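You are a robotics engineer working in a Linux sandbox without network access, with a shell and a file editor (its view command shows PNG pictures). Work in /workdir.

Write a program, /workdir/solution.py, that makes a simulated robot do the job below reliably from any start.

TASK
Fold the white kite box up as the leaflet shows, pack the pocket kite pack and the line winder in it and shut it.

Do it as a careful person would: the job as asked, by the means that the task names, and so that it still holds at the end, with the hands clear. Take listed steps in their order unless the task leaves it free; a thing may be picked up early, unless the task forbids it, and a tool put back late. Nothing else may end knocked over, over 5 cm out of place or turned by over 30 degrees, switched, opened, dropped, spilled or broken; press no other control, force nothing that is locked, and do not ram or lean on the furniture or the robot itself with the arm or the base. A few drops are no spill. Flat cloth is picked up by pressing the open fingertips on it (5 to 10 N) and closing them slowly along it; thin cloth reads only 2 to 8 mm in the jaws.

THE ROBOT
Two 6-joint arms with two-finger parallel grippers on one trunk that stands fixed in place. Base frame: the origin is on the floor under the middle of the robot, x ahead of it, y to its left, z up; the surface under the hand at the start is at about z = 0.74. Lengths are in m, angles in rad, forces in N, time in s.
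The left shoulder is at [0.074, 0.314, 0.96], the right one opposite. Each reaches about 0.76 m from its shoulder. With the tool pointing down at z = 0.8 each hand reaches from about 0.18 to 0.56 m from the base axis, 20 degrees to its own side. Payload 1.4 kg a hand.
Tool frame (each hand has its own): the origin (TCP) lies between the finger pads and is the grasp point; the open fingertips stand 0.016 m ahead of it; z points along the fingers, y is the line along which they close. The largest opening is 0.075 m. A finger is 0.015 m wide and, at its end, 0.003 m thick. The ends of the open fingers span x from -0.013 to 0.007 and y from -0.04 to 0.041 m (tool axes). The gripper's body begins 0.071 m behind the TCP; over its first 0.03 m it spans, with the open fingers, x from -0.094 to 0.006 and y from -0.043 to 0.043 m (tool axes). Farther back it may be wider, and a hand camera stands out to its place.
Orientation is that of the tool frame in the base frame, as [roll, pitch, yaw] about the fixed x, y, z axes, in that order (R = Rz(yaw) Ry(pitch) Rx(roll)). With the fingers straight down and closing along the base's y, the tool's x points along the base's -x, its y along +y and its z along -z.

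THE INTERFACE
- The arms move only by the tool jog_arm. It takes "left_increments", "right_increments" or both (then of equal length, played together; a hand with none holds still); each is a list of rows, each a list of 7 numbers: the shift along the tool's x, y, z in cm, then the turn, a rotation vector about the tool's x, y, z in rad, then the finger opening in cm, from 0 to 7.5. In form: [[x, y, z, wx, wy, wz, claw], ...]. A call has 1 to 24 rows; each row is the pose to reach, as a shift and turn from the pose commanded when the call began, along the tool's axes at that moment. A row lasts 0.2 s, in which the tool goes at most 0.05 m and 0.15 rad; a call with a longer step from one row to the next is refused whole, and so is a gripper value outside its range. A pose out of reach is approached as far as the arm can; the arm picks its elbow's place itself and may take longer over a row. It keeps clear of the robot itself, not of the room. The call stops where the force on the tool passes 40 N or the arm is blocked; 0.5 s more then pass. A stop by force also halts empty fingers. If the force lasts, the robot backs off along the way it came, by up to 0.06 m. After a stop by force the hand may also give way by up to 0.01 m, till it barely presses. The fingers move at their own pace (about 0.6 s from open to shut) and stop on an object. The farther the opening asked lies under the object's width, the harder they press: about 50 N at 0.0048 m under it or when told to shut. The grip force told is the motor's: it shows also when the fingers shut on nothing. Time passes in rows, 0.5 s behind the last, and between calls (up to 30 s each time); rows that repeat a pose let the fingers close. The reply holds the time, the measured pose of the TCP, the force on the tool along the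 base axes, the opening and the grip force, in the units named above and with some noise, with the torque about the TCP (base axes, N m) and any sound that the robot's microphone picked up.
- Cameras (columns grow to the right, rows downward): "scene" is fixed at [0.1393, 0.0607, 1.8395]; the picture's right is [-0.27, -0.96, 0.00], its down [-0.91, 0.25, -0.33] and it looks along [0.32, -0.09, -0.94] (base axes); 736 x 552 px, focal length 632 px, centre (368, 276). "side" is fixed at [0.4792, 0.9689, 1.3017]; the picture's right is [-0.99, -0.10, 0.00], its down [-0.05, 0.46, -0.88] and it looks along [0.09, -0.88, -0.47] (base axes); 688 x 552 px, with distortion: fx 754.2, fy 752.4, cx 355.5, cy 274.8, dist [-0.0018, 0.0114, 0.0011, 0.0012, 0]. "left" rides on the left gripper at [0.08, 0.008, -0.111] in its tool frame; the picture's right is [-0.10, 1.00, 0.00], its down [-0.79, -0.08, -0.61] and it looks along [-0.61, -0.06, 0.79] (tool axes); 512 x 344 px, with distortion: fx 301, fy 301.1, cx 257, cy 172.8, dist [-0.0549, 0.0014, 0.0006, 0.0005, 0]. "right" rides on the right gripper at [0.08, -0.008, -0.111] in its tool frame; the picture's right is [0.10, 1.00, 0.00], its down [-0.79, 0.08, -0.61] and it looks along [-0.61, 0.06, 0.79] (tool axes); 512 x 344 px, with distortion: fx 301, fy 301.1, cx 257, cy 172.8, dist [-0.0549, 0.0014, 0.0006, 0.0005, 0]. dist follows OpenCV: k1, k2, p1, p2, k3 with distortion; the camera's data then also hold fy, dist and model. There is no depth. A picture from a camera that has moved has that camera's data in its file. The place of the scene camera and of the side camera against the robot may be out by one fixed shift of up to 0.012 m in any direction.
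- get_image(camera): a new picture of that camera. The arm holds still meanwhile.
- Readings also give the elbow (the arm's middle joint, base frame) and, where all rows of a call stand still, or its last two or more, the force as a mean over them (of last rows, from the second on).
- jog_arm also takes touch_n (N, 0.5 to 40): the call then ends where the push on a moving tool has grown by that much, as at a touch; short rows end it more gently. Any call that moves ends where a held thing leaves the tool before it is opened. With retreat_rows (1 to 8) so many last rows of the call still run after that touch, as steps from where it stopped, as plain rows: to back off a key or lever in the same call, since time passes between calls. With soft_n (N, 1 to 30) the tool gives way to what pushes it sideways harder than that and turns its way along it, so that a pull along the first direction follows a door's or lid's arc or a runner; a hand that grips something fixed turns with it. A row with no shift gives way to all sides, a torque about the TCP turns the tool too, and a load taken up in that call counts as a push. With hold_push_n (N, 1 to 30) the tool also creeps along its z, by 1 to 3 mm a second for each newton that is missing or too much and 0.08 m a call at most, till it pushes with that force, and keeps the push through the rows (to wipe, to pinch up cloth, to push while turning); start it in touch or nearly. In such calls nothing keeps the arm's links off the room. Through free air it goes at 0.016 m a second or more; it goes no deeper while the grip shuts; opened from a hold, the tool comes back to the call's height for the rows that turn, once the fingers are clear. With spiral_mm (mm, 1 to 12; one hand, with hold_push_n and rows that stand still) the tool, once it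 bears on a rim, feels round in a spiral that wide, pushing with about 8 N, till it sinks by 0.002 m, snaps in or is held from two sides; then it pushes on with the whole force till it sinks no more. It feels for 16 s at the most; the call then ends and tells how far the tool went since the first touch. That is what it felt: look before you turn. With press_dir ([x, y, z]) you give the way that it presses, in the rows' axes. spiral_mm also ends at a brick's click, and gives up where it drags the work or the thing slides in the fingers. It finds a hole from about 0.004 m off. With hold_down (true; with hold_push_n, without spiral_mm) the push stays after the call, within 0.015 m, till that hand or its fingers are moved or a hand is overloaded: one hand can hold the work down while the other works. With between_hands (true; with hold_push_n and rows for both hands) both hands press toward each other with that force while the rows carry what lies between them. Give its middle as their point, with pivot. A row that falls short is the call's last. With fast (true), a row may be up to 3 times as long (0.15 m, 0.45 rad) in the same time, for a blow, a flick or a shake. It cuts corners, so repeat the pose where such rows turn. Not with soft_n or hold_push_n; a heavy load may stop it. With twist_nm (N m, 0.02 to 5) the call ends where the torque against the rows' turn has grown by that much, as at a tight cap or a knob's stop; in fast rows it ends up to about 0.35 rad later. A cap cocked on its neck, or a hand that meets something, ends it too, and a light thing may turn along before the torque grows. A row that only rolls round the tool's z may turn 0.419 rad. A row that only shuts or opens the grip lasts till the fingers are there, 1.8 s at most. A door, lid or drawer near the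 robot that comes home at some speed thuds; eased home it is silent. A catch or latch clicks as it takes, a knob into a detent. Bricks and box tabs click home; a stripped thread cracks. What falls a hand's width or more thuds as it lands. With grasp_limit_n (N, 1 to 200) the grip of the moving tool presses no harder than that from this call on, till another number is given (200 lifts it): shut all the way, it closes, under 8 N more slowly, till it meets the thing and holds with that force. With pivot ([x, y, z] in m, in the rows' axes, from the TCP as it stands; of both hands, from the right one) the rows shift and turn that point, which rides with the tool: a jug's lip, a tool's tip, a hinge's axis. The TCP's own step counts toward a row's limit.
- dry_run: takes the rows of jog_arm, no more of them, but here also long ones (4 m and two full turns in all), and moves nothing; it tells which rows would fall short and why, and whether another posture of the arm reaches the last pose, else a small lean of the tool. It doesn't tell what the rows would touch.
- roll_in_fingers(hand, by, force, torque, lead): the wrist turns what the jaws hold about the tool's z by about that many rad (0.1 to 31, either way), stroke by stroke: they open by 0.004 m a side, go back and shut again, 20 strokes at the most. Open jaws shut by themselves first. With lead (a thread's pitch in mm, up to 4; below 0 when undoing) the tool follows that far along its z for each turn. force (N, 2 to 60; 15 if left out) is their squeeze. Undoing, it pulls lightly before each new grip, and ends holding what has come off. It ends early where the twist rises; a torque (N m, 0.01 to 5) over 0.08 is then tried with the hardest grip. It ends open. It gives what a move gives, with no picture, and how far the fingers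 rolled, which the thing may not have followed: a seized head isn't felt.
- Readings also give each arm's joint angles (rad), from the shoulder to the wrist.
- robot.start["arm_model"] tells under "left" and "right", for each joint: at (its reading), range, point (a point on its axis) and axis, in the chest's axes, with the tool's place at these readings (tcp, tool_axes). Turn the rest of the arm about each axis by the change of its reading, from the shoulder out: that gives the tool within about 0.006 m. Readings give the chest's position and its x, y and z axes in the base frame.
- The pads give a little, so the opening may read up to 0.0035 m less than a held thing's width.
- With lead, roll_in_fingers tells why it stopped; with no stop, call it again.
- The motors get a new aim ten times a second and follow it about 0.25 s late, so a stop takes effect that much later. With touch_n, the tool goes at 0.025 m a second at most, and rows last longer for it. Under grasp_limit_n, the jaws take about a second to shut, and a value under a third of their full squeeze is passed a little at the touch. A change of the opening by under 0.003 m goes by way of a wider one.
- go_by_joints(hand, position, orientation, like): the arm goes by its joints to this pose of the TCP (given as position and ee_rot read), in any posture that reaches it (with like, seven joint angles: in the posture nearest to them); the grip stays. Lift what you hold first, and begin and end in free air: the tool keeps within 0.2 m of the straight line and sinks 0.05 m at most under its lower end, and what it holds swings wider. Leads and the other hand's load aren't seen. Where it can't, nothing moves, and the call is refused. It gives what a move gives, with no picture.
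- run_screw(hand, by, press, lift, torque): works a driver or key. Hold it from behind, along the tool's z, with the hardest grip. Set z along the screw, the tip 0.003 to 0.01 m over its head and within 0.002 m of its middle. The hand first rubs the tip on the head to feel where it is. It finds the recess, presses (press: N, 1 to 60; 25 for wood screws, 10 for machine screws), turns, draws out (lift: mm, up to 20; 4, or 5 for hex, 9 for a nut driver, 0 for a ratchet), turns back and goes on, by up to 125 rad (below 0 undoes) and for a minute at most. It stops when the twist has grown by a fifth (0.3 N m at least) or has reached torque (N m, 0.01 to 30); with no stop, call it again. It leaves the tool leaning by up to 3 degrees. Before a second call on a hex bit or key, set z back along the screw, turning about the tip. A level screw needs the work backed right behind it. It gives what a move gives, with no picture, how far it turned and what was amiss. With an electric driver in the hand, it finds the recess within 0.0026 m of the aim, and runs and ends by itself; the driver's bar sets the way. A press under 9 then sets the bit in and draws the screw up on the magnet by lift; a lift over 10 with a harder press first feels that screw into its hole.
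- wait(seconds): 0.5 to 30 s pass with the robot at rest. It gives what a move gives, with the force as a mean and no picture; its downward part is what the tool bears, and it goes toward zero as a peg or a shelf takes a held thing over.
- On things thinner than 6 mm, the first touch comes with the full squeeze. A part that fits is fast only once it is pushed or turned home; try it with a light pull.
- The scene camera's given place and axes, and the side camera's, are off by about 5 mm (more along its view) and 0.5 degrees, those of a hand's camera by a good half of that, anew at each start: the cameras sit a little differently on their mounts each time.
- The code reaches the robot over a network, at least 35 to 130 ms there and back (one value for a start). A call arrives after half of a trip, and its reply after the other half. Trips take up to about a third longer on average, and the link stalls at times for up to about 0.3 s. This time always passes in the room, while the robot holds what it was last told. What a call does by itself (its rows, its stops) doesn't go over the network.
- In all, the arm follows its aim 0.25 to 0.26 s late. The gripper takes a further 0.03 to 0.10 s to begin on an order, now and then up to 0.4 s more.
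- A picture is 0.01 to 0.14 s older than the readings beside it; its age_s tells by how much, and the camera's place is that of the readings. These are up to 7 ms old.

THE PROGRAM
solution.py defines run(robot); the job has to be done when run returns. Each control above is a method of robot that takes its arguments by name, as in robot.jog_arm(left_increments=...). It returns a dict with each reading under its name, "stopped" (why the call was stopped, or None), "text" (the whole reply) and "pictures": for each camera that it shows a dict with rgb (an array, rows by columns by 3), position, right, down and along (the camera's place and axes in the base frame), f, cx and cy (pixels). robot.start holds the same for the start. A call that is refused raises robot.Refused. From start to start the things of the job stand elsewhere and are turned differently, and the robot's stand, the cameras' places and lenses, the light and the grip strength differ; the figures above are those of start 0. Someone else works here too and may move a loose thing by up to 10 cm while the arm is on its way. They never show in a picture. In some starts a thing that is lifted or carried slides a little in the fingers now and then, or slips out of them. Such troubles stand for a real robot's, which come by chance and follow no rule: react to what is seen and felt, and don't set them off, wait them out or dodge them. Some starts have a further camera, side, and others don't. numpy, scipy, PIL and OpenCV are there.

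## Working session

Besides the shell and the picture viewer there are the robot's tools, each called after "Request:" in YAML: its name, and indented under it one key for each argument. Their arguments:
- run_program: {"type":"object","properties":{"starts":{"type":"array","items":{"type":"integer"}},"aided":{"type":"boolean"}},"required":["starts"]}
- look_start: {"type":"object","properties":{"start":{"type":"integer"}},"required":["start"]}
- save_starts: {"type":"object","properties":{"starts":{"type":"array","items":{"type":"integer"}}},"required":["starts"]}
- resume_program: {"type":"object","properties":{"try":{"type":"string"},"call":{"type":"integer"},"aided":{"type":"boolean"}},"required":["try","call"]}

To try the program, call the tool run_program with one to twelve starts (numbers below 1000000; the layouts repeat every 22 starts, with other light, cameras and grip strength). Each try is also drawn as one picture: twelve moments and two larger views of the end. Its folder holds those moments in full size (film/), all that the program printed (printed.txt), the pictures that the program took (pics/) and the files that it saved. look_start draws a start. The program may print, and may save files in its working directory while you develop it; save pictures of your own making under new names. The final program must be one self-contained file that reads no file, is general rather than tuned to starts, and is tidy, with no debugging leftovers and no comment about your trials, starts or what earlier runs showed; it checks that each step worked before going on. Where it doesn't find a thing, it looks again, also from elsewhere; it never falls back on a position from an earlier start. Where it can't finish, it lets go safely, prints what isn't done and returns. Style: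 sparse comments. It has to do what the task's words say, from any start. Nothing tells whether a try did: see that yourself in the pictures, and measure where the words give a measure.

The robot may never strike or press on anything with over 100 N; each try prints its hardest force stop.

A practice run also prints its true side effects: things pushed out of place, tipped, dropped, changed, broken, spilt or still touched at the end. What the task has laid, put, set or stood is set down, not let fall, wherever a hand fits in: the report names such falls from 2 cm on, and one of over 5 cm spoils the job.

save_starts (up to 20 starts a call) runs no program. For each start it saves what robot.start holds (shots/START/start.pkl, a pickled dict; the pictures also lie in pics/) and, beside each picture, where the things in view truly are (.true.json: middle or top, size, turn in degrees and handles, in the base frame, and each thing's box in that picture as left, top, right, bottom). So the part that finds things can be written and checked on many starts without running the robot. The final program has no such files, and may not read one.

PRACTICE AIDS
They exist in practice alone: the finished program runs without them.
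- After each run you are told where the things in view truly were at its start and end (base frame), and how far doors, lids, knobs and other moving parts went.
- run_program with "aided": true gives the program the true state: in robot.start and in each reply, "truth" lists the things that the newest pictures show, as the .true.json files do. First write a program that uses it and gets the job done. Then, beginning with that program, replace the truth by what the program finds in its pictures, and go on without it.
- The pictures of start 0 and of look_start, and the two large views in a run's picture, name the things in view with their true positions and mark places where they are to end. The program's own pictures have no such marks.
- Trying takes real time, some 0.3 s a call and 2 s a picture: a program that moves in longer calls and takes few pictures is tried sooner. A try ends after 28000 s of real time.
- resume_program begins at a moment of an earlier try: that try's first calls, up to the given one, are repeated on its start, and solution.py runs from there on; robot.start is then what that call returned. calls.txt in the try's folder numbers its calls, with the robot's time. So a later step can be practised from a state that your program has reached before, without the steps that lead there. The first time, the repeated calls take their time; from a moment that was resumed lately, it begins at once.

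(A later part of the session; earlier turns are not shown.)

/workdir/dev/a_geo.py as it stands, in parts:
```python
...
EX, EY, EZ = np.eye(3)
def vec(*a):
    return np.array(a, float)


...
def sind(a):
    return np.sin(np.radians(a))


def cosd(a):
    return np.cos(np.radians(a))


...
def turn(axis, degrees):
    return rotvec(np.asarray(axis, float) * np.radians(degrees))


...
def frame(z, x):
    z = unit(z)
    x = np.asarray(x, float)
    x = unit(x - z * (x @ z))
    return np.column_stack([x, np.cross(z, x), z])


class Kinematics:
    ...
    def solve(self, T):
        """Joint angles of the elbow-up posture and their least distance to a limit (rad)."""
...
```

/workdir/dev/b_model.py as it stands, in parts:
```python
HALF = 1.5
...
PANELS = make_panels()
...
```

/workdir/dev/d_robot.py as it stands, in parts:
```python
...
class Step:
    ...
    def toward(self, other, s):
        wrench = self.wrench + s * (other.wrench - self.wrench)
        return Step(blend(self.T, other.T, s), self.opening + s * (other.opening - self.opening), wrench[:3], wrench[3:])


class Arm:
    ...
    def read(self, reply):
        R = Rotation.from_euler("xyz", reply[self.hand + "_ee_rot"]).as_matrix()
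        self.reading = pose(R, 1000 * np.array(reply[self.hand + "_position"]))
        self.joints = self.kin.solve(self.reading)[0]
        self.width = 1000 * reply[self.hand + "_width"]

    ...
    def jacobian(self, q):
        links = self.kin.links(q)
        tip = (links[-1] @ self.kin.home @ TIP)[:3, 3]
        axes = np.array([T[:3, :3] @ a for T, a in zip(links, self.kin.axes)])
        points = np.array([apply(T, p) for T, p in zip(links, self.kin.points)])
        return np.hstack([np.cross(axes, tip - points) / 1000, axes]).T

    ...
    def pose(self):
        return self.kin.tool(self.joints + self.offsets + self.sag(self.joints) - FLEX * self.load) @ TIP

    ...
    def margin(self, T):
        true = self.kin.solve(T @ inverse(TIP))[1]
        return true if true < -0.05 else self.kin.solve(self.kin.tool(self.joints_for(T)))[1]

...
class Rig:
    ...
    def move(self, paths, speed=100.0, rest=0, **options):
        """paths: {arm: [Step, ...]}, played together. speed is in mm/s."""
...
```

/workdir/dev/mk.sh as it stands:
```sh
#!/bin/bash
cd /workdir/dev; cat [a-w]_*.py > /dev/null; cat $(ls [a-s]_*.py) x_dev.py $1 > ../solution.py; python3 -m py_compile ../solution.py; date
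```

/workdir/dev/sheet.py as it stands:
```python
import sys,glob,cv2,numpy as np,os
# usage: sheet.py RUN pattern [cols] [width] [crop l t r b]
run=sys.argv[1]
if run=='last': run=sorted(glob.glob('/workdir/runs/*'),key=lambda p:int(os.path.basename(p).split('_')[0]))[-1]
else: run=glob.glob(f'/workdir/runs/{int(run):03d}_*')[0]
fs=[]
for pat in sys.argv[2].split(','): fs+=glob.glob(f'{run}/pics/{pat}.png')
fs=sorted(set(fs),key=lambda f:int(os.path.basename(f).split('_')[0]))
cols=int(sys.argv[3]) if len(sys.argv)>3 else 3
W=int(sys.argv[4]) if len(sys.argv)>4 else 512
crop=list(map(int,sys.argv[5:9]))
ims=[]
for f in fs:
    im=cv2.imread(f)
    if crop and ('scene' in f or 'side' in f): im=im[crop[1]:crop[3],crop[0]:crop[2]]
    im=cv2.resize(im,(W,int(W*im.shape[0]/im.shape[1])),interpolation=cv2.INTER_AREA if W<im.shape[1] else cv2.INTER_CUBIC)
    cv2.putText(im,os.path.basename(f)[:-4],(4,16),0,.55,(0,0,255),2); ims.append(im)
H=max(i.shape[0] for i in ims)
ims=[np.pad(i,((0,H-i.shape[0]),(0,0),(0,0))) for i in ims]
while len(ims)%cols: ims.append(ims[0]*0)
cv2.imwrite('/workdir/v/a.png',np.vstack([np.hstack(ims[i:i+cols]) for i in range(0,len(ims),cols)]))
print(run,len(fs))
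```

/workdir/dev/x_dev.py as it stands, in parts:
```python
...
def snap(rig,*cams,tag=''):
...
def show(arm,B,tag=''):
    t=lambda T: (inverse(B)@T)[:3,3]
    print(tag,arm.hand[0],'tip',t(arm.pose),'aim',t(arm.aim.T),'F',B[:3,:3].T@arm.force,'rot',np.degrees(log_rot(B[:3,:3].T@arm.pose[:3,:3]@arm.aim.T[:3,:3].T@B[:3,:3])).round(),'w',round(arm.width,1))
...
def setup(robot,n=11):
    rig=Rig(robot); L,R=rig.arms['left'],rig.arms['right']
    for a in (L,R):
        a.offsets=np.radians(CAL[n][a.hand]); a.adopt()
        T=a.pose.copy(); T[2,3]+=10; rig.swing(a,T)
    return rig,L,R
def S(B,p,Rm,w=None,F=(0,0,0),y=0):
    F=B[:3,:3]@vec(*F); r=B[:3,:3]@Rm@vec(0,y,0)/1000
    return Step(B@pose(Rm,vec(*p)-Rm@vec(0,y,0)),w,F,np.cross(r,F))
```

```bash
cd /workdir && cat > dev/e1.py <<'E'
def crease(B,name,along):
    """Frame at the crease: y toward the parent, z up, x along it."""
    _,p,axis,_=PANELS[name]; out=np.cross(axis,EZ)
    return B@pose(frame(EZ,np.cross(-out,EZ)),vec(*p,0)+along*np.abs(axis))
def hand(arm,C,lean):
    """lean>0: inward"""
    best=None
    for s in (1,-1):
        Rm=turn(-EX,lean)@frame(-EZ,s*EX); m=arm.margin(C@pose(frame(-EZ,s*EX),(0,0,10)))
        if best is None or m>best[0]: best=(m,Rm,s)
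    return best[1],-best[2]
def scoop(rig,arm,C,length,top=50,N=12,grip=6,inset=10):
    def St(lean,w,z,F,Fa=0):
        Rm,s=hand(arm,C,lean); st=S(C,(0,inset,z),Rm,w,(0,0,-F),s*w/2)
        sa=S(C,(0,inset,z),Rm,w,(0,0,-Fa),-s*w/2); st.wrench+=sa.wrench
        return st
    w0=min(75,length+inset+7)
    rig.move({arm:[St(-2.5,w0,70,0),St(-2.5,w0,12,0)]},speed=150)
    rig.move({arm:[St(-3,w0,3,0),St(-3,w0,3,N,3)]},speed=25); show(arm,C,'pressed')
    def grip_(st): st.opening=0; return st
    rig.move({arm:[grip_(St(-3,length+inset,3,N,3))]*1},speed=25,rest=6,grasp_limit_n=grip); show(arm,C,'gripped'); snap(rig,arm.hand)
    for a in (8,20,35,top):
        w=np.hypot(length*cosd(a)+inset,length*sind(a)); lean=np.degrees(np.arctan2(length*sind(a),length*cosd(a)+inset))
        rig.move({arm:[grip_(St(lean,w,3,N))]},speed=30); show(arm,C,str(a)); snap(rig,arm.hand)
    rig.move({arm:[St(lean,75,3,N/2),St(lean,75,15,0)]},speed=40,rest=2,grasp_limit_n=200)
    rig.move({arm:[St(0,75,70,0)]}); snap(rig,arm.hand,tag='rest')
def pinch(rig,arm,C,a0,tops,r=32):
    def St(a,w,r=r,F=0):
        Rm,s=hand(arm,C,a-90); return S(C,(0,-r*cosd(a),HALF+r*sind(a)),Rm,w,(0,F*cosd(a),-F*sind(a)))
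    rig.move({arm:[St(a0,50,90),St(a0,50)]},speed=80); show(arm,C,'around'); snap(rig,arm.hand)
    a=a0
    for top in tops:
        rig.move({arm:[St(a,0)]},rest=5,grasp_limit_n=20); show(arm,C,'pinched')
        rig.move({arm:[St(b,0,F=2) for b in np.linspace(a,top,8)]},speed=40,rest=1); show(arm,C,str(top)); snap(rig,arm.hand,tag='held')
        a=top-22
        rig.move({arm:[St(a,0)]},speed=40);rig.move({arm:[St(a,40)]},rest=3); snap(rig,arm.hand,tag='free')
    rig.move({arm:[St(a,40,100)]})
def run(robot):
    rig,L,R=setup(robot)
    B=pose(turn(EZ,-87.7),(427,127,740))
    C=crease(B,('front ear',-1),-80)
    scoop(rig,L,C,51.7)
    pinch(rig,L,C,50,(90,115,135))
    B=snap(rig,'scene')
    C=crease(B,('top',-1),0)
    scoop(rig,L,C,63.2,inset=5)
    pinch(rig,L,C,50,(90,135),r=38)
E
dev/mk.sh e1.py
```

```text
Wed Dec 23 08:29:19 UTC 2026
```

Request:
run_program:
  starts: [11]
  aided: true

```text
start 11: the program ran to its end; ended at 110 s after 69 calls; force stops 0; side effects: none; picture: runs/018_start11/film.png
truly, at the start (base frame, m): white kite box middle [0.427, 0.127, 0.741], turned -88.0 degrees; pocket kite pack middle [0.482, 0.465, 0.749], turned -140.0 degrees; white kite box inside top [0.431, 0.127, 0.743], turned -88.0 degrees; line winder middle [0.51, -0.203, 0.748], turned 90.0 degrees; white kite box left inner wall middle [0.419, 0.315, 0.741], turned to 0.0 degrees (shut 90.0, open 0.0); white kite box left wall top middle [0.421, 0.282, 0.741], turned to 0.0 degrees (shut 90.0, open 0.0); white kite box left front ear middle [0.338, 0.238, 0.741], turned to -0.0 degrees (shut 90.0, open 0.0); white kite box left outer wall middle [0.422, 0.25, 0.741], turned to -0.0 degrees (shut 90.0, open 0.0); white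 kite box right inner wall middle [0.435, -0.061, 0.741], turned to 0.0 degrees (shut 90.0, open 0.0)
truly, at the end (base frame, m): white kite box middle [0.424, 0.123, 0.742], turned -89.0 degrees; pocket kite pack middle [0.482, 0.465, 0.749], turned -140.0 degrees; white kite box inside top [0.428, 0.123, 0.743], turned -89.0 degrees; line winder middle [0.51, -0.203, 0.748], turned 90.0 degrees; white kite box left inner wall middle [0.422, 0.311, 0.742], turned to 0.1 degrees (shut 90.0, open 0.0); white kite box left wall top middle [0.422, 0.278, 0.742], turned to 0.2 degrees (shut 90.0, open 0.0); white kite box left outer wall middle [0.423, 0.246, 0.742], turned to -0.0 degrees (shut 90.0, open 0.0); white kite box left back ear middle [0.507, 0.239, 0.742], turned to 0.1 degrees (shut 90.0, open 0.0); white kite box left front ear middle [0.338, 0.236, 0.742], turned to 0.0 degrees (shut 90.0, open 0.0); white kite box left lid wing middle [0.594, 0.229, 0.742], turned to 0.1 degrees (shut 90.0, open 0.0); white kite box back wall middle [0.511, 0.124, 0.742], turned to -0.0 degrees (shut 90.0, open 0.0); white kite box front wall middle [0.339, 0.121, 0.742], turned to 0.0 degrees (shut 90.0, open 0.0); white kite box lid middle [0.595, 0.125, 0.742], turned to 0.0 degrees (shut 90.0, open 0.0); white kite box tuck flap middle [0.676, 0.127, 0.742], turned to -0.0 degrees (shut 90.0, open 0.0); white kite box right outer wall middle [0.426, 0.0, 0.742], turned to -0.0 degrees (shut 90.0, open 0.0); white kite box right back ear middle [0.511, 0.009, 0.742], turned to 0.0 degrees (shut 90.0, open 0.0)
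truly, parts that move: white kite box left inner wall turns from 90 (shut) to 0 (open) degrees: 0 at the start, 0 to 0.1 on the way, 0.1 at the end; white kite box left wall top turns from 90 (shut) to 0 (open) degrees: 0 at the start, 0 to 0.4 on the way, 0.2 at the end; white kite box left front ear turns from 90 (shut) to 0 (open) degrees: -0 at the start, -0 to -0 on the way, 0 at the end; white kite box left outer wall turns from 90 (shut) to 0 (open) degrees: -0 at the start, -0.1 to 0.1 on the way, -0 at the end; white kite box right inner wall turns from 90 (shut) to 0 (open) degrees: 0 at the start, 0 to 0 on the way, 0 at the end; white kite box front wall turns from 90 (shut) to 0 (open) degrees: 0 at the start, 0 to 0 on the way, 0 at the end; white kite box left back ear turns from 90 (shut) to 0 (open) degrees: 0 at the start, 0 to 0.1 on the way, 0.1 at the end; white kite box back wall turns from 90 (shut) to 0 (open) degrees: -0 at the start, -0 to -0 on the way, -0 at the end
 (429, 121, 0, -87.0, 0)
50 l tip [-1.3 -5.2  5.2] aim [  0.  -11.6  22.8] F [ 0.3  0.7 -3.5] rot [ 3. -1. -1.] w 0.0
     (427, 124, 0, -87.0, 0)
   rest  (424, 130, 0, -89.0, 0)
around l tip [ -0.7 -20.7  27. ] aim [  0.  -20.6  26. ] F [ 0.   0.2 -1. ] rot [-0.  0.  0.] w 49.6
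     (424, 130, 0, -89.0, 0)
pinched l tip [ -1.5 -18.3  24.8] aim [  0.  -20.6  26. ] F [0. 0. 0.] rot [ 0.  0. -0.] w 0.0
90 l tip [-1.3  0.1 30.3] aim [ 0.   0.  33.5] F [-0.1  0.4  0.4] rot [0. 0. 0.] w 0.0
   held  (424, 130, 0, -89.0, 0)
   free  (424, 130, 0, -89.0, 0)
pinched l tip [ -0.1 -11.7  30.3] aim [ -0.  -12.   31.2] F [-0.1 -0.3  0. ] rot [-0.  0.  0.] w 0.0
115 l tip [-2.7 12.5 27. ] aim [-0.  13.5 30.5] F [-0.   0.1  0. ] rot [ 0.  0. -0.] w 0.0
   held  (424, 130, 0, -89.0, 0)
   free  (424, 130, 0, -89.0, 0)
pinched l tip [-0.8  1.9 32.6] aim [-0.   1.7 33.5] F [0. 0. 0.] rot [0. 0. 0.] w 0.0
135 l tip [-1.1 20.4 21.4] aim [ 0.  22.6 24.1] F [0.4 0.1 0.1] rot [-0. -0. -0.] w 0.0
   held  (424, 130, 0, -89.0, 0)
   free  (424, 130, 0, -89.0, 0)
     (424, 130, 0, -89.0, 0)
pressed l tip [  0.9 -33.7   6.9] aim [  0.  -32.4   1. ] F [ -0.3  -1.7 -17.3] rot [-2.  0.  0.] w 74.5
gripped l tip [  0.4 -34.1   5.9] aim [  0.  -29.1   1.2] F [  0.5  -0.3 -16.4] rot [-3.  0.  0.] w 71.6
     (424, 131, 0, -89.0, 0)
8 l tip [ -0.1 -26.5   9.4] aim [  0.  -28.8   7.4] F [-0.1 -0.4 -8.6] rot [ 0. -0. -0.] w 60.1
     (424, 129, 0, -89.0, 0)
20 l tip [ -1.4 -20.2  10.7] aim [  0.  -27.2  13.8] F [  1.8  -1.  -11.3] rot [ 1. -0. -0.] w 38.6
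     (424, 126, 0, -89.0, 0)
35 l tip [ -1.8 -13.3   5.8] aim [  0.  -23.4  21.1] F [ 1.1 -0.8 -6.6] rot [ 2. -0. -0.] w 4.1
     (425, 119, 0, -89.0, 0)
50 l tip [ -2.7 -10.6   4.8] aim [  0.  -17.8  27.2] F [ 0.7 -0.1 -5.3] rot [ 3. -1. -2.] w 0.0
     (425, 119, 0, -89.0, 0)
   rest  (424, 123, 0, -89.0, 0)
around l tip [  0.8 -24.8  31.6] aim [  0.  -24.4  30.6] F [-0.7  0.2  0. ] rot [-0.  0. -0.] w 50.0
     (424, 123, 0, -89.0, 0)
pinched l tip [ -0.8 -23.1  28.8] aim [  0.  -24.4  30.6] F [0. 0. 0.] rot [ 0.  0. -0.] w 0.0
90 l tip [-1.8  0.  33.9] aim [ 0.   0.  39.5] F [-0.1  0.   0.3] rot [-0.  0. -0.] w 0.0
   held  (424, 123, 0, -89.0, 0)
   free  (424, 123, 0, -89.0, 0)
pinched l tip [ -1.2 -14.5  36.8] aim [  0.  -14.2  36.7] F [ 0.3 -0.  -0.2] rot [-0.  0.  0.] w 0.0
135 l tip [-1.  23.3 24.9] aim [ 0.  26.9 28.4] F [ 0.7  0.  -0.9] rot [-0. -0. -0.] w 0.0
   held  (424, 123, 0, -89.0, 0)
   free  (424, 123, 0, -89.0, 0)
```

```bash
cd /workdir && head -14 runs/018_start11/printed.txt; ls runs/018_start11/pics/*.png | wc -l; python3 dev/sheet.py 18 '00[5-9]_left,01[0-9]_left,04[0-9]_left' 4 400
```

```text
pressed l tip [  0.8 -25.1   7.9] aim [  0.  -24.3   1.2] F [  0.   -1.3 -19.1] rot [-1.  0.  0.] w 68.4
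gripped l tip [  1.1 -29.4   6.1] aim [ -0.  -20.8   1.4] F [  0.1   0.2 -14.7] rot [-3.  0.  0.] w 54.4
     (427, 128, 0, -88.0, 0)
8 l tip [  0.8 -20.5   8.3] aim [ -0.  -20.6   6.6] F [-0.  -0.3 -7.7] rot [-1. -0.  0.] w 37.8
     (428, 126, 0, -88.0, 0)
20 l tip [  0.4 -13.4   8. ] aim [  0.  -19.3  11.8] F [-0.3 -0.3 -4.9] rot [ 1. -1. -0.] w 13.8
     (428, 123, 0, -87.0, 0)
35 l tip [  0.5 -10.8   5.3] aim [ -0.  -16.2  17.8] F [-0.5  0.1 -4.4] rot [ 2. -1. -1.] w 0.0
     (429, 121, 0, -87.0, 0)
50 l tip [-1.3 -5.2  5.2] aim [  0.  -11.6  22.8] F [ 0.3  0.7 -3.5] rot [ 3. -1. -1.] w 0.0
     (427, 124, 0, -87.0, 0)
   rest  (424, 130, 0, -89.0, 0)
around l tip [ -0.7 -20.7  27. ] aim [  0.  -20.6  26. ] F [ 0.   0.2 -1. ] rot [-0.  0.  0.] w 49.6
     (424, 130, 0, -89.0, 0)
29
/workdir/runs/018_start11 7
```

View /workdir/v/a.png

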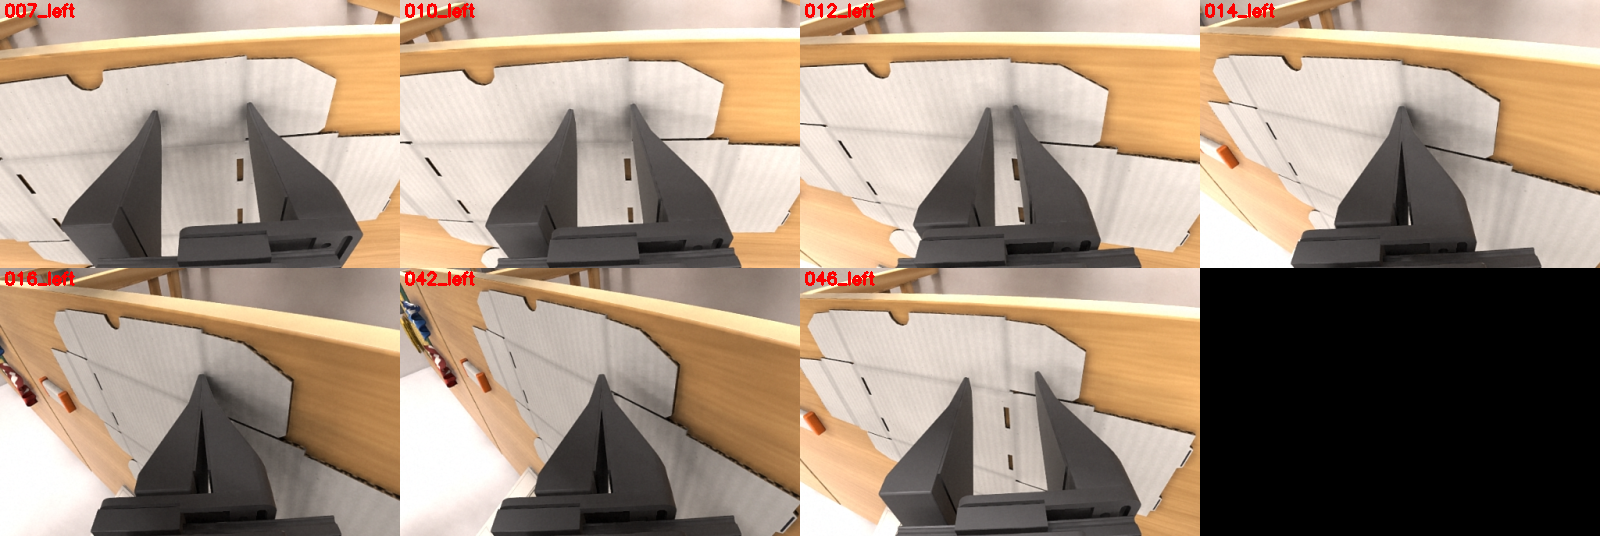

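```bash
cd /workdir && sed -i 's/out=np.cross(axis,EZ)/out=np.cross(EZ,axis)/' dev/e1.py && sed -i "s/; show(arm,C,'pinched')//; s/; show(arm,C,'around')//; s/; show(arm,C,str(top))//" dev/e1.py && dev/mk.sh e1.py
```

```text
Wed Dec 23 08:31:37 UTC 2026
```

Request:
run_program:
  starts: [11]
  aided: true

```text
start 11: the program ran to its end; ended at 109 s after 69 calls; force stops 0; side effects: none; picture: runs/019_start11/film.png
truly, at the start (base frame, m): white kite box middle [0.427, 0.127, 0.741], turned -88.0 degrees; pocket kite pack middle [0.482, 0.465, 0.749], turned -140.0 degrees; white kite box inside top [0.431, 0.127, 0.743], turned -88.0 degrees; line winder middle [0.51, -0.203, 0.748], turned 90.0 degrees; white kite box left inner wall middle [0.419, 0.315, 0.741], turned to 0.0 degrees (shut 90.0, open 0.0); white kite box left wall top middle [0.421, 0.282, 0.741], turned to 0.0 degrees (shut 90.0, open 0.0); white kite box left front ear middle [0.338, 0.238, 0.741], turned to -0.0 degrees (shut 90.0, open 0.0); white kite box left outer wall middle [0.422, 0.25, 0.741], turned to -0.0 degrees (shut 90.0, open 0.0); white kite box right inner wall middle [0.435, -0.061, 0.741], turned to 0.0 degrees (shut 90.0, open 0.0)
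truly, at the end (base frame, m): white kite box middle [0.424, 0.149, 0.742], turned -89.0 degrees; pocket kite pack middle [0.482, 0.465, 0.749], turned -140.0 degrees; white kite box inside top [0.428, 0.149, 0.743], turned -89.0 degrees; line winder middle [0.51, -0.203, 0.748], turned 90.0 degrees; white kite box left outer wall middle [0.423, 0.272, 0.742], turned to -0.0 degrees (shut 90.0, open 0.0); white kite box left wall top middle [0.423, 0.305, 0.742], turned to 1.2 degrees (shut 90.0, open 0.0); white kite box left back ear middle [0.508, 0.265, 0.742], turned to 0.0 degrees (shut 90.0, open 0.0); white kite box left front ear middle [0.339, 0.263, 0.742], turned to 1.2 degrees (shut 90.0, open 0.0); white kite box left inner wall middle [0.423, 0.337, 0.743], turned to 0.8 degrees (shut 90.0, open 0.0); white kite box back wall middle [0.511, 0.15, 0.742], turned to -0.0 degrees (shut 90.0, open 0.0); white kite box front wall middle [0.339, 0.148, 0.742], turned to 0.0 degrees (shut 90.0, open 0.0); white kite box left lid wing middle [0.595, 0.254, 0.742], turned to 0.0 degrees (shut 90.0, open 0.0); white kite box lid middle [0.595, 0.151, 0.742], turned to 0.1 degrees (shut 90.0, open 0.0); white kite box right outer wall middle [0.426, 0.026, 0.742], turned to -0.0 degrees (shut 90.0, open 0.0); white kite box right back ear middle [0.51, 0.035, 0.742], turned to 0.0 degrees (shut 90.0, open 0.0); white kite box right front ear middle [0.341, 0.034, 0.742], turned to 0.0 degrees (shut 90.0, open 0.0)
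truly, parts that move: white kite box left inner wall turns from 90 (shut) to 0 (open) degrees: 0 at the start, 0 to 0.8 on the way, 0.8 at the end; white kite box left wall top turns from 90 (shut) to 0 (open) degrees: 0 at the start, 0 to 1.5 on the way, 1.2 at the end; white kite box left front ear turns from 90 (shut) to 0 (open) degrees: -0 at the start, -0 to 1.3 on the way, 1.2 at the end; white kite box left outer wall turns from 90 (shut) to 0 (open) degrees: -0 at the start, -0.1 to -0 on the way, -0 at the end; white kite box right inner wall turns from 90 (shut) to 0 (open) degrees: 0 at the start, 0 to 0 on the way, 0 at the end; white kite box front wall turns from 90 (shut) to 0 (open) degrees: 0 at the start, 0 to 0 on the way, 0 at the end; white kite box left back ear turns from 90 (shut) to 0 (open) degrees: 0 at the start, 0 to 0 on the way, 0 at the end; white kite box back wall turns from 90 (shut) to 0 (open) degrees: -0 at the start, -0 to -0 on the way, -0 at the end
pressed l tip [ -0.6 -25.2   4.6] aim [  0.  -24.3   1.2] F [  0.5  -0.8 -16.8] rot [-1. -0.  0.] w 68.6
gripped l tip [  0.8 -24.    3.9] aim [  0.  -20.8   1.4] F [ -0.7   0.5 -17.2] rot [-1. -0. -0.] w 64.2
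     (427, 129, 0, -88.0, 0)
8 l tip [  2.1 -17.5   7.8] aim [  0.  -20.6   6.6] F [ -1.4  -0.3 -13.4] rot [ 1. -0.  0.] w 50.2
     (427, 130, 0, -88.0, 0)
20 l tip [ 1.4 -9.2  9.2] aim [  0.  -19.3  11.8] F [ -0.7  -0.8 -10.6] rot [ 2. -0.  1.] w 25.4
     (426, 132, 0, -88.0, 0)
35 l tip [ 1.  -3.7  5.8] aim [  0.  -16.2  17.8] F [-0.9 -0.4 -7.8] rot [3. 0. 1.] w 0.0
     (425, 137, 0, -89.0, 0)
50 l tip [ 1.5 -2.1  6.2] aim [  0.  -11.6  22.8] F [-0.8 -0.  -5.9] rot [3. 1. 2.] w 0.0
     (425, 137, 0, -89.0, 0)
   rest  (425, 136, 0, -89.0, 0)
     (425, 136, 0, -89.0, 0)
   held  (425, 136, 0, -89.0, 0)
   free  (425, 136, 0, -89.0, 0)
   held  (425, 136, 0, -89.0, 0)
   free  (425, 136, 0, -89.0, 0)
   held  (425, 136, 0, -89.0, 0)
   free  (425, 136, 0, -89.0, 0)
     (425, 136, 0, -89.0, 0)
pressed l tip [ -2.  -35.    4.5] aim [  0.  -32.4   1. ] F [  0.4  -0.4 -16.1] rot [-1.  0.  0.] w 74.2
gripped l tip [ -2.2 -33.7   4.5] aim [  0.  -29.1   1.2] F [  0.7   0.1 -15.2] rot [-1.  0. -0.] w 69.5
     (425, 139, 0, -89.0, 0)
8 l tip [  0.4 -30.    8.9] aim [  0.  -28.8   7.4] F [-0.9  0.3 -8.7] rot [0. 0. 0.] w 62.2
     (425, 140, 0, -89.0, 0)
20 l tip [  0.1 -20.2  11.1] aim [  0.  -27.2  13.8] F [ -1.3  -0.7 -11.5] rot [2. 0. 0.] w 37.0
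     (425, 144, 0, -89.0, 0)
35 l tip [  0.  -12.9   6.1] aim [  0.  -23.4  21.1] F [-0.6 -0.3 -6.9] rot [3. 1. 1.] w 0.0
     (424, 151, 0, -90.0, 0)
50 l tip [  0.9 -10.1   6.1] aim [  0.  -17.8  27.2] F [-0.8  0.  -5.8] rot [3. 1. 1.] w 0.0
     (424, 151, 0, -90.0, 0)
   rest  (424, 149, 0, -89.0, 0)
     (424, 149, 0, -89.0, 0)
   held  (424, 149, 0, -89.0, 0)
   free  (424, 149, 0, -89.0, 0)
   held  (424, 149, 0, -89.0, 0)
   free  (424, 149, 0, -89.0, 0)
```

```bash
cd /workdir && python3 - <<'E'
p='dev/e1.py'; s=open(p).read()
s=s.replace("N=12,grip=6,inset=10","N=15,grip=8,inset=10")
s=s.replace("""    rig.move({arm:[grip_(St(-3,length+inset,3,N,3))]*1},speed=25,rest=6,grasp_limit_n=grip); show(arm,C,'gripped'); snap(rig,arm.hand)
""","""    for i in range(4):
        rig.move({arm:[grip_(St(-3,length+inset,3,N,2))]*1},speed=25,rest=3,grasp_limit_n=grip); print(round(arm.width,1),rig.reply[arm.hand+'_finger_force'],end=', ')
    show(arm,C,'gripped'); snap(rig,arm.hand)
""")
s=s.replace("""def pinch(rig,arm,C,a0,tops,r=32):
""","""def pinch(rig,arm,C,a0,tops,r=32):
    if arm.failed: return
""").replace("""    rig.move({arm:[St(lean,75,3,N/2)""","""    arm.failed=arm.width<40
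    rig.move({arm:[St(lean,75,3,N/2)""")
open(p,'w').write(s)
E
dev/mk.sh e1.py
```

```text
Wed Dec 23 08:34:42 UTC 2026
```

Request:
run_program:
  starts: [11]
  aided: true

```text
start 11: the program ran to its end; ended at 49 s after 39 calls; force stops 0; side effects: none; picture: runs/020_start11/film.png
truly, at the start (base frame, m): white kite box middle [0.427, 0.127, 0.741], turned -88.0 degrees; pocket kite pack middle [0.482, 0.465, 0.749], turned -140.0 degrees; white kite box inside top [0.431, 0.127, 0.743], turned -88.0 degrees; line winder middle [0.51, -0.203, 0.748], turned 90.0 degrees; white kite box left inner wall middle [0.419, 0.315, 0.741], turned to 0.0 degrees (shut 90.0, open 0.0); white kite box left wall top middle [0.421, 0.282, 0.741], turned to 0.0 degrees (shut 90.0, open 0.0); white kite box left front ear middle [0.338, 0.238, 0.741], turned to -0.0 degrees (shut 90.0, open 0.0); white kite box left outer wall middle [0.422, 0.25, 0.741], turned to -0.0 degrees (shut 90.0, open 0.0); white kite box right inner wall middle [0.435, -0.061, 0.741], turned to 0.0 degrees (shut 90.0, open 0.0)
truly, at the end (base frame, m): white kite box middle [0.425, 0.136, 0.742], turned -89.0 degrees; pocket kite pack middle [0.482, 0.465, 0.749], turned -140.0 degrees; white kite box inside top [0.429, 0.136, 0.743], turned -89.0 degrees; line winder middle [0.51, -0.203, 0.748], turned 90.0 degrees; white kite box left inner wall middle [0.421, 0.324, 0.742], turned to 0.1 degrees (shut 90.0, open 0.0); white kite box left wall top middle [0.422, 0.292, 0.742], turned to 0.8 degrees (shut 90.0, open 0.0); white kite box left outer wall middle [0.422, 0.259, 0.742], turned to 0.0 degrees (shut 90.0, open 0.0); white kite box left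 back ear middle [0.507, 0.253, 0.742], turned to 0.0 degrees (shut 90.0, open 0.0); white kite box left front ear middle [0.338, 0.249, 0.742], turned to 0.1 degrees (shut 90.0, open 0.0); white kite box left lid wing middle [0.594, 0.244, 0.742], turned to 0.0 degrees (shut 90.0, open 0.0); white kite box back wall middle [0.512, 0.138, 0.742], turned to -0.0 degrees (shut 90.0, open 0.0); white kite box front wall middle [0.34, 0.134, 0.742], turned to 0.0 degrees (shut 90.0, open 0.0); white kite box lid middle [0.596, 0.14, 0.742], turned to 0.0 degrees (shut 90.0, open 0.0); white kite box right outer wall middle [0.428, 0.013, 0.742], turned to -0.0 degrees (shut 90.0, open 0.0); white kite box tuck flap middle [0.677, 0.142, 0.742], turned to 0.0 degrees (shut 90.0, open 0.0); white kite box right back ear middle [0.513, 0.024, 0.742], turned to 0.0 degrees (shut 90.0, open 0.0)
truly, parts that move: white kite box left inner wall turns from 90 (shut) to 0 (open) degrees: 0 at the start, 0 to 11.4 on the way, 0.1 at the end; white kite box left wall top turns from 90 (shut) to 0 (open) degrees: 0 at the start, 0 to 10.9 on the way, 0.8 at the end; white kite box left front ear turns from 90 (shut) to 0 (open) degrees: -0 at the start, -0 to 0.2 on the way, 0.1 at the end; white kite box left outer wall turns from 90 (shut) to 0 (open) degrees: -0 at the start, -0.1 to 0.1 on the way, 0 at the end; white kite box right inner wall turns from 90 (shut) to 0 (open) degrees: 0 at the start, 0 to 0 on the way, 0 at the end; white kite box front wall turns from 90 (shut) to 0 (open) degrees: 0 at the start, 0 to 0 on the way, 0 at the end; white kite box left back ear turns from 90 (shut) to 0 (open) degrees: 0 at the start, 0 to 0 on the way, 0 at the end; white kite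 box back wall turns from 90 (shut) to 0 (open) degrees: -0 at the start, -0 to -0 on the way, -0 at the end
pressed l tip [ -0.1 -24.7   4.7] aim [  0.  -24.3   1.2] F [  0.6  -1.3 -19.8] rot [-1. -0.  0.] w 68.5
64.4 6.0, 64.4 5.7, 64.4 5.4, 64.3 5.6, gripped l tip [  1.4 -23.8   4.3] aim [  0.  -20.8   1.4] F [ -0.6   0.1 -19.3] rot [-1. -0. -0.] w 64.3
     (427, 129, 0, -88.0, 0)
8 l tip [  2.1 -15.7   8.1] aim [  0.  -20.6   6.6] F [ -0.6  -0.8 -15.3] rot [ 1. -1.  0.] w 47.3
     (427, 130, 0, -88.0, 0)
20 l tip [ 2.  -6.6  8.4] aim [  0.  -19.3  11.8] F [ -0.9  -1.4 -13.4] rot [ 3. -0.  1.] w 19.4
     (426, 133, 0, -88.0, 0)
35 l tip [ 1.7 -1.5  6.1] aim [  0.  -16.2  17.8] F [-0.6 -1.  -9.8] rot [3. 0. 1.] w 0.0
     (426, 137, 0, -89.0, 0)
50 l tip [ 2.5 -0.9  6.2] aim [  0.  -11.6  22.8] F [ -1.   -0.2 -10. ] rot [3. 1. 2.] w 0.0
     (426, 137, 0, -89.0, 0)
   rest  (426, 136, 0, -89.0, 0)
     (426, 136, 0, -89.0, 0)
pressed l tip [ -1.7 -34.1   4.7] aim [ -0.  -32.4   1. ] F [  0.6  -1.2 -19. ] rot [-1.  0. -0.] w 74.6
70.2 5.4, 70.1 5.1, 70.1 5.1, 70.1 4.6, gripped l tip [ -1.6 -33.2   4.5] aim [  0.  -29.1   1.2] F [  0.4  -0.1 -17.6] rot [-1.  0. -0.] w 70.1
     (426, 139, 0, -89.0, 0)
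8 l tip [ -0.4 -33.1   9.7] aim [ -0.  -28.8   7.4] F [ -0.2   0.9 -11.1] rot [-0.  0. -0.] w 65.3
    liw=5 lwt=5 (426, 139, 0, -89.0, 0)
20 l tip [ -0.3 -30.2  16.2] aim [  0.  -27.2  13.8] F [ -0.7   0.6 -15.6] rot [ 0. -0.  0.] w 64.7
    liw=11 lwt=11 (426, 139, 0, -89.0, 0)
35 l tip [ -0.5 -21.3  19.7] aim [ -0.  -23.4  21.1] F [ -0.3  -0.5 -13.7] rot [0. 0. 0.] w 48.2
     (426, 138, 0, -89.0, 0)
50 l tip [-0.2 -9.9 12.7] aim [  0.  -17.8  27.2] F [ -0.5  -0.3 -10.9] rot [3. 1. 1.] w 15.4
     (426, 140, 0, -89.0, 0)
   rest  (425, 136, 0, -89.0, 0)
```

```bash
cd /workdir && python3 - <<'E'
p='dev/e1.py'; s=open(p).read()
a=s.index("    for i in range(4):"); b=s.index("    arm.failed")
s=s[:a]+"""    for i in range(2):
        rig.move({arm:[grip_(St(-3,length+inset,3,N,2))]*1},speed=25,rest=1,grasp_limit_n=grip); print(round(arm.width,1),rig.reply[arm.hand+'_finger_force'],end=', ')
    show(arm,C,'gripped'); path=[]
    for a in np.linspace(0,top,8)[1:]:
        w=np.hypot(length*cosd(a)+inset,length*sind(a)); lean=np.degrees(np.arctan2(length*sind(a),length*cosd(a)+inset))
        path.append(grip_(St(lean,w,3,N)))
    rig.move({arm:path},speed=100); show(arm,C,str(a)); snap(rig,arm.hand)
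"""+s[b:]
s=s.replace("N=15,grip=8","N=22,grip=15")
open(p,'w').write(s)
E
dev/mk.sh e1.py
```

```text
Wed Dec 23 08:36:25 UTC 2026
```

Request:
run_program:
  starts: [11]
  aided: true

```text
start 11: the program ran to its end; ended at 104 s after 57 calls; force stops 1, the hardest at 40 N; side effects: none; picture: runs/021_start11/film.png
truly, at the start (base frame, m): white kite box middle [0.427, 0.127, 0.741], turned -88.0 degrees; pocket kite pack middle [0.482, 0.465, 0.749], turned -140.0 degrees; white kite box inside top [0.431, 0.127, 0.743], turned -88.0 degrees; line winder middle [0.51, -0.203, 0.748], turned 90.0 degrees; white kite box left inner wall middle [0.419, 0.315, 0.741], turned to 0.0 degrees (shut 90.0, open 0.0); white kite box left wall top middle [0.421, 0.282, 0.741], turned to 0.0 degrees (shut 90.0, open 0.0); white kite box left front ear middle [0.338, 0.238, 0.741], turned to -0.0 degrees (shut 90.0, open 0.0); white kite box left outer wall middle [0.422, 0.25, 0.741], turned to -0.0 degrees (shut 90.0, open 0.0); white kite box right inner wall middle [0.435, -0.061, 0.741], turned to 0.0 degrees (shut 90.0, open 0.0)
truly, at the end (base frame, m): white kite box middle [0.427, 0.073, 0.742], turned -87.0 degrees; pocket kite pack middle [0.482, 0.465, 0.749], turned -140.0 degrees; white kite box inside top [0.431, 0.073, 0.743], turned -87.0 degrees; line winder middle [0.51, -0.203, 0.748], turned 90.0 degrees; white kite box left inner wall middle [0.417, 0.259, 0.753], turned to 21.9 degrees (shut 90.0, open 0.0); white kite box left wall top middle [0.418, 0.229, 0.742], turned to 0.5 degrees (shut 90.0, open 0.0); white kite box left outer wall middle [0.42, 0.196, 0.742], turned to -0.0 degrees (shut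 90.0, open 0.0); white kite box left back ear middle [0.505, 0.193, 0.742], turned to 0.5 degrees (shut 90.0, open 0.0); white kite box left front ear middle [0.336, 0.183, 0.746], turned to 10.7 degrees (shut 90.0, open 0.0); white kite box left lid wing middle [0.592, 0.186, 0.742], turned to 0.6 degrees (shut 90.0, open 0.0); white kite box back wall middle [0.513, 0.078, 0.742], turned to -0.0 degrees (shut 90.0, open 0.0); white kite box front wall middle [0.341, 0.068, 0.742], turned to 0.2 degrees (shut 90.0, open 0.0); white kite box lid middle [0.597, 0.083, 0.742], turned to 0.0 degrees (shut 90.0, open 0.0); white kite box right outer wall middle [0.434, -0.05, 0.742], turned to 0.0 degrees (shut 90.0, open 0.0); white kite box right back ear middle [0.518, -0.037, 0.742], turned to 0.2 degrees (shut 90.0, open 0.0); white kite box right front ear middle [0.349, -0.046, 0.742], turned to 0.1 degrees (shut 90.0, open 0.0)
truly, parts that move: white kite box left inner wall turns from 90 (shut) to 0 (open) degrees: 0 at the start, -0.4 to 53.1 on the way, 21.9 at the end; white kite box left wall top turns from 90 (shut) to 0 (open) degrees: 0 at the start, -2.5 to 5.2 on the way, 0.5 at the end; white kite box left front ear turns from 90 (shut) to 0 (open) degrees: -0 at the start, -0 to 45.9 on the way, 10.7 at the end; white kite box left outer wall turns from 90 (shut) to 0 (open) degrees: -0 at the start, -1 to 0.8 on the way, -0 at the end; white kite box right inner wall turns from 90 (shut) to 0 (open) degrees: 0 at the start, 0 to 0 on the way, 0 at the end; white kite box front wall turns from 90 (shut) to 0 (open) degrees: 0 at the start, 0 to 0.2 on the way, 0.2 at the end; white kite box left back ear turns from 90 (shut) to 0 (open) degrees: 0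 at the start, 0 to 0.5 on the way, 0.5 at the end; white kite box back wall turns from 90 (shut) to 0 (open) degrees: -0 at the start, -0.1 to 0.1 on the way, -0 at the end
pressed l tip [ -0.1 -24.7   4.1] aim [  0.  -24.3   1.2] F [  0.3  -1.7 -27.2] rot [-1. -0. -0.] w 68.5
61.4 8.0, 59.5 14.1, gripped l tip [ -1.5 -21.8   4.8] aim [  0.  -20.8   1.4] F [  0.1  -0.7 -25.8] rot [-0. -0. -0.] w 59.5
50.0 l tip [  2.6 -15.2  26.4] aim [  0.  -11.6  22.8] F [ -0.6  -0.2 -21.3] rot [-1. -1. -0.] w 48.6
    lfe=46 (428, 127, 0, -87.0, 0)
  NOTE ['stopped in row 2 (left hand): the force on the tool passed its limit at 40 N (the readings are from after the stop); the commanded pose is now the measured one']
   rest lfe=11 (429, 126, 0, -87.0, 0)
     (431, 123, 0, -86.0, 0)
   held lfe=10 (431, 122, 0, -86.0, 0)
   free lfe=10 (431, 122, 0, -86.0, 0)
   held lfe=10 (431, 122, 0, -86.0, 0)
   free lfe=10 (431, 122, 0, -86.0, 0)
   held lfe=10 (431, 122, 0, -86.0, 0)
   free lfe=10 (431, 122, 0, -86.0, 0)
    lfe=10 (431, 122, 0, -86.0, 0)
pressed l tip [ -2.6 -27.6   0.3] aim [  0.  -32.4   1. ] F [ -0.6  -3.2 -25.8] rot [-1.  1.  1.] w 74.4
72.1 11.8, 72.1 11.5, gripped l tip [ -4.5 -28.    1.6] aim [  0.  -29.1   1.2] F [ -0.   -0.6 -24.5] rot [-1.  1.  1.] w 72.1
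50.0 l tip [ -4.2 -13.8  31.1] aim [  0.  -17.8  27.2] F [ -0.4  -0.7 -23.5] rot [ 1.  0. -1.] w 62.6
    lfe=10 liw=51 lwt=4 (431, 121, 0, -85.0, 0)
   rest lfe=11 liw=17 (431, 92, 0, -86.0, 0)
    lfe=11 liw=17 (431, 92, 0, -86.0, 0)
   held lfe=11 liw=39 lwt=3 (430, 76, 0, -86.0, 0)
   free lfe=11 liw=23 (427, 73, 0, -87.0, 0)
   held lfe=11 liw=22 (427, 73, 0, -87.0, 0)
   free lfe=11 liw=22 (427, 73, 0, -87.0, 0)
```

```bash
cd /workdir && python3 - <<'E'
p='dev/d_robot.py'; s=open(p).read()
s=s.replace("self.opening + s * (other.opening - self.opening)","other.opening")
open(p,'w').write(s)
p='dev/e1.py'; s=open(p).read()
s=s.replace("show(arm,C,'gripped'); path","path").replace("; show(arm,C,'pressed')","")
s=s.replace("show(arm,C,str(a)); snap(rig,arm.hand)\n    arm.failed","snap(rig,arm.hand); rig.robot.wait(seconds=10); snap(rig,arm.hand); show(arm,C,str(a))\n    arm.failed")
s=s.replace("St(lean,75,3,N/2),St(lean,75,15,0)]},speed=40,rest=2,grasp_limit_n=200)","St(lean,75,3,N/3),St(lean,75,15,0)]},speed=60)")
s=s.replace("rig.move({arm:[St(0,75,70,0)]}); snap(rig,arm.hand,tag='rest')","rig.move({arm:[St(lean,75,50,0),St(0,75,90,0)]}); return snap(rig,arm.hand,tag='rest')")
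a=s.index("def pinch")
s=s[:a]+"""def pinch(rig,arm,C,a0,tops,r=32):
    if arm.failed: return
    def St(a,w,r=r,F=0):
        Rm,s=hand(arm,C,a-90); return S(C,(0,-r*cosd(a),HALF+r*sind(a)),Rm,w,(0,F*cosd(a),-F*sind(a)))
    rig.move({arm:[St(a0,55,90),St(a0,55)]},speed=80); snap(rig,arm.hand)
    a=a0
    for top,t in tops:
        rig.move({arm:[St(a,0)]},rest=5,grasp_limit_n=30)
        rig.move({arm:[St(b,0,F=3) for b in np.linspace(a,top,8)]},speed=80,rest=1); snap(rig,arm.hand,tag=f'held {t}'); print('      torque',C[:3,0]@np.linalg.solve(arm.jacobian(arm.joints).T,arm.load)[3:])
        if t: rig.robot.wait(seconds=t)
        a=top-25
        rig.move({arm:[St(a,0)]},speed=80);rig.move({arm:[St(a,50)]},rest=3); snap(rig,arm.hand,tag='free')
    rig.move({arm:[St(a,50,100)]})
def run(robot):
    rig,L,R=setup(robot)
    B=pose(turn(EZ,-87.7),(427,127,740))
    B=scoop(rig,L,crease(B,('front ear',-1),-80),51.7,55)
    pinch(rig,L,crease(B,('front ear',-1),-80),42,((90,0),(90,5),(90,20),(120,0),(120,10),(135,10)))
    robot.wait(seconds=30)
    B=snap(rig,'left','scene',tag='later')
"""
open(p,'w').write(s)
E
dev/mk.sh e1.py
```

```text
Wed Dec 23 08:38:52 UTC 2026
```

Request:
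run_program:
  starts: [11]
  aided: true

```text
start 11: the program ran to its end; ended at 174 s after 59 calls; force stops 0; side effects: none; picture: runs/022_start11/film.png
truly, at the start (base frame, m): white kite box middle [0.427, 0.127, 0.741], turned -88.0 degrees; pocket kite pack middle [0.482, 0.465, 0.749], turned -140.0 degrees; white kite box inside top [0.431, 0.127, 0.743], turned -88.0 degrees; line winder middle [0.51, -0.203, 0.748], turned 90.0 degrees; white kite box left inner wall middle [0.419, 0.315, 0.741], turned to 0.0 degrees (shut 90.0, open 0.0); white kite box left wall top middle [0.421, 0.282, 0.741], turned to 0.0 degrees (shut 90.0, open 0.0); white kite box left front ear middle [0.338, 0.238, 0.741], turned to -0.0 degrees (shut 90.0, open 0.0); white kite box left outer wall middle [0.422, 0.25, 0.741], turned to -0.0 degrees (shut 90.0, open 0.0); white kite box right inner wall middle [0.435, -0.061, 0.741], turned to 0.0 degrees (shut 90.0, open 0.0)
truly, at the end (base frame, m): white kite box middle [0.423, 0.135, 0.742], turned -87.0 degrees; pocket kite pack middle [0.482, 0.465, 0.749], turned -140.0 degrees; white kite box inside top [0.427, 0.135, 0.743], turned -87.0 degrees; line winder middle [0.51, -0.203, 0.748], turned 90.0 degrees; white kite box left front ear middle [0.334, 0.224, 0.766], turned to 81.3 degrees (shut 90.0, open 0.0); white kite box front wall middle [0.337, 0.131, 0.742], turned to 0.1 degrees (shut 90.0, open 0.0); white kite box left outer wall middle [0.417, 0.257, 0.742], turned to 0.1 degrees (shut 90.0, open 0.0); white kite box left wall top middle [0.416, 0.29, 0.742], turned to -0.1 degrees (shut 90.0, open 0.0); white kite box right front ear middle [0.344, 0.016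, 0.742], turned to 0.1 degrees (shut 90.0, open 0.0); white kite box left inner wall middle [0.415, 0.323, 0.742], turned to -0.0 degrees (shut 90.0, open 0.0); white kite box back wall middle [0.509, 0.138, 0.742], turned to -0.0 degrees (shut 90.0, open 0.0); white kite box left back ear middle [0.502, 0.253, 0.742], turned to 0.1 degrees (shut 90.0, open 0.0); white kite box right outer wall middle [0.429, 0.012, 0.742], turned to 0.0 degrees (shut 90.0, open 0.0); white kite box right wall top middle [0.43, -0.021, 0.742], turned to 0.0 degrees (shut 90.0, open 0.0); white kite box right back ear middle [0.513, 0.024, 0.742], turned to 0.0 degrees (shut 90.0, open 0.0); white kite box right inner wall middle [0.431, -0.053, 0.742], turned to 0.0 degrees (shut 90.0, open 0.0)
truly, parts that move: white kite box left inner wall turns from 90 (shut) to 0 (open) degrees: 0 at the start, 0 to 0 on the way, -0 at the end; white kite box left wall top turns from 90 (shut) to 0 (open) degrees: 0 at the start, -0.1 to 0 on the way, -0.1 at the end; white kite box left front ear turns from 90 (shut) to 0 (open) degrees: -0 at the start, -0 to 136.8 on the way, 81.3 at the end; white kite box left outer wall turns from 90 (shut) to 0 (open) degrees: -0 at the start, -0 to 0.3 on the way, 0.1 at the end; white kite box right inner wall turns from 90 (shut) to 0 (open) degrees: 0 at the start, 0 to 0 on the way, 0 at the end; white kite box front wall turns from 90 (shut) to 0 (open) degrees: 0 at the start, -0.3 to 0.7 on the way, 0.1 at the end; white kite box left back ear turns from 90 (shut) to 0 (open) degrees: 0 at the start, 0 to 0.1 on the way, 0.1 at the end; white kite box back wall turns from 90 (shut) to 0 (open) degrees: -0 at the start, -0.1 to -0 on the way, -0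 at the end
61.0 14.7, 60.7 14.0,     lfe=51 (427, 129, 0, -87.0, 0)
    lfe=51 (427, 129, 0, -88.0, 0)
55.0 l tip [  4.5 -16.3  28.2] aim [ 0.  -9.8 24.2] F [ -1.3   0.7 -21.8] rot [-2. -2. -0.] w 48.4
   rest lfe=22 (428, 128, 0, -87.0, 0)
    lfe=22 (428, 128, 0, -87.0, 0)
   held 0 lfe=88 (428, 120, 0, -87.0, 0)
      torque -0.7028870130496415
   free lfe=43 (428, 121, 0, -87.0, 0)
   held 5 lfe=86 (428, 114, 0, -87.0, 0)
      torque -0.975999812678371
   free lfe=49 (427, 115, 0, -87.0, 0)
   held 20 lfe=86 (427, 115, 0, -87.0, 0)
      torque -1.0427785751404786
   free lfe=50 (428, 116, 0, -87.0, 0)
   held 0 lfe=121 (425, 131, 0, -89.0, 0)
      torque -0.9289503023058145
   free lfe=70 (425, 131, 0, -88.0, 0)
   held 10 lfe=120 (424, 129, 0, -88.0, 0)
      torque -0.8921021360183243
   free lfe=71 (424, 130, 0, -88.0, 0)
   held 10 lfe=137 (423, 137, 0, -88.0, 0)
      torque -1.4906272090320758
   free lfe=89 (423, 136, 0, -88.0, 0)
   later lfe=81 (423, 135, 0, -87.0, 0)
```

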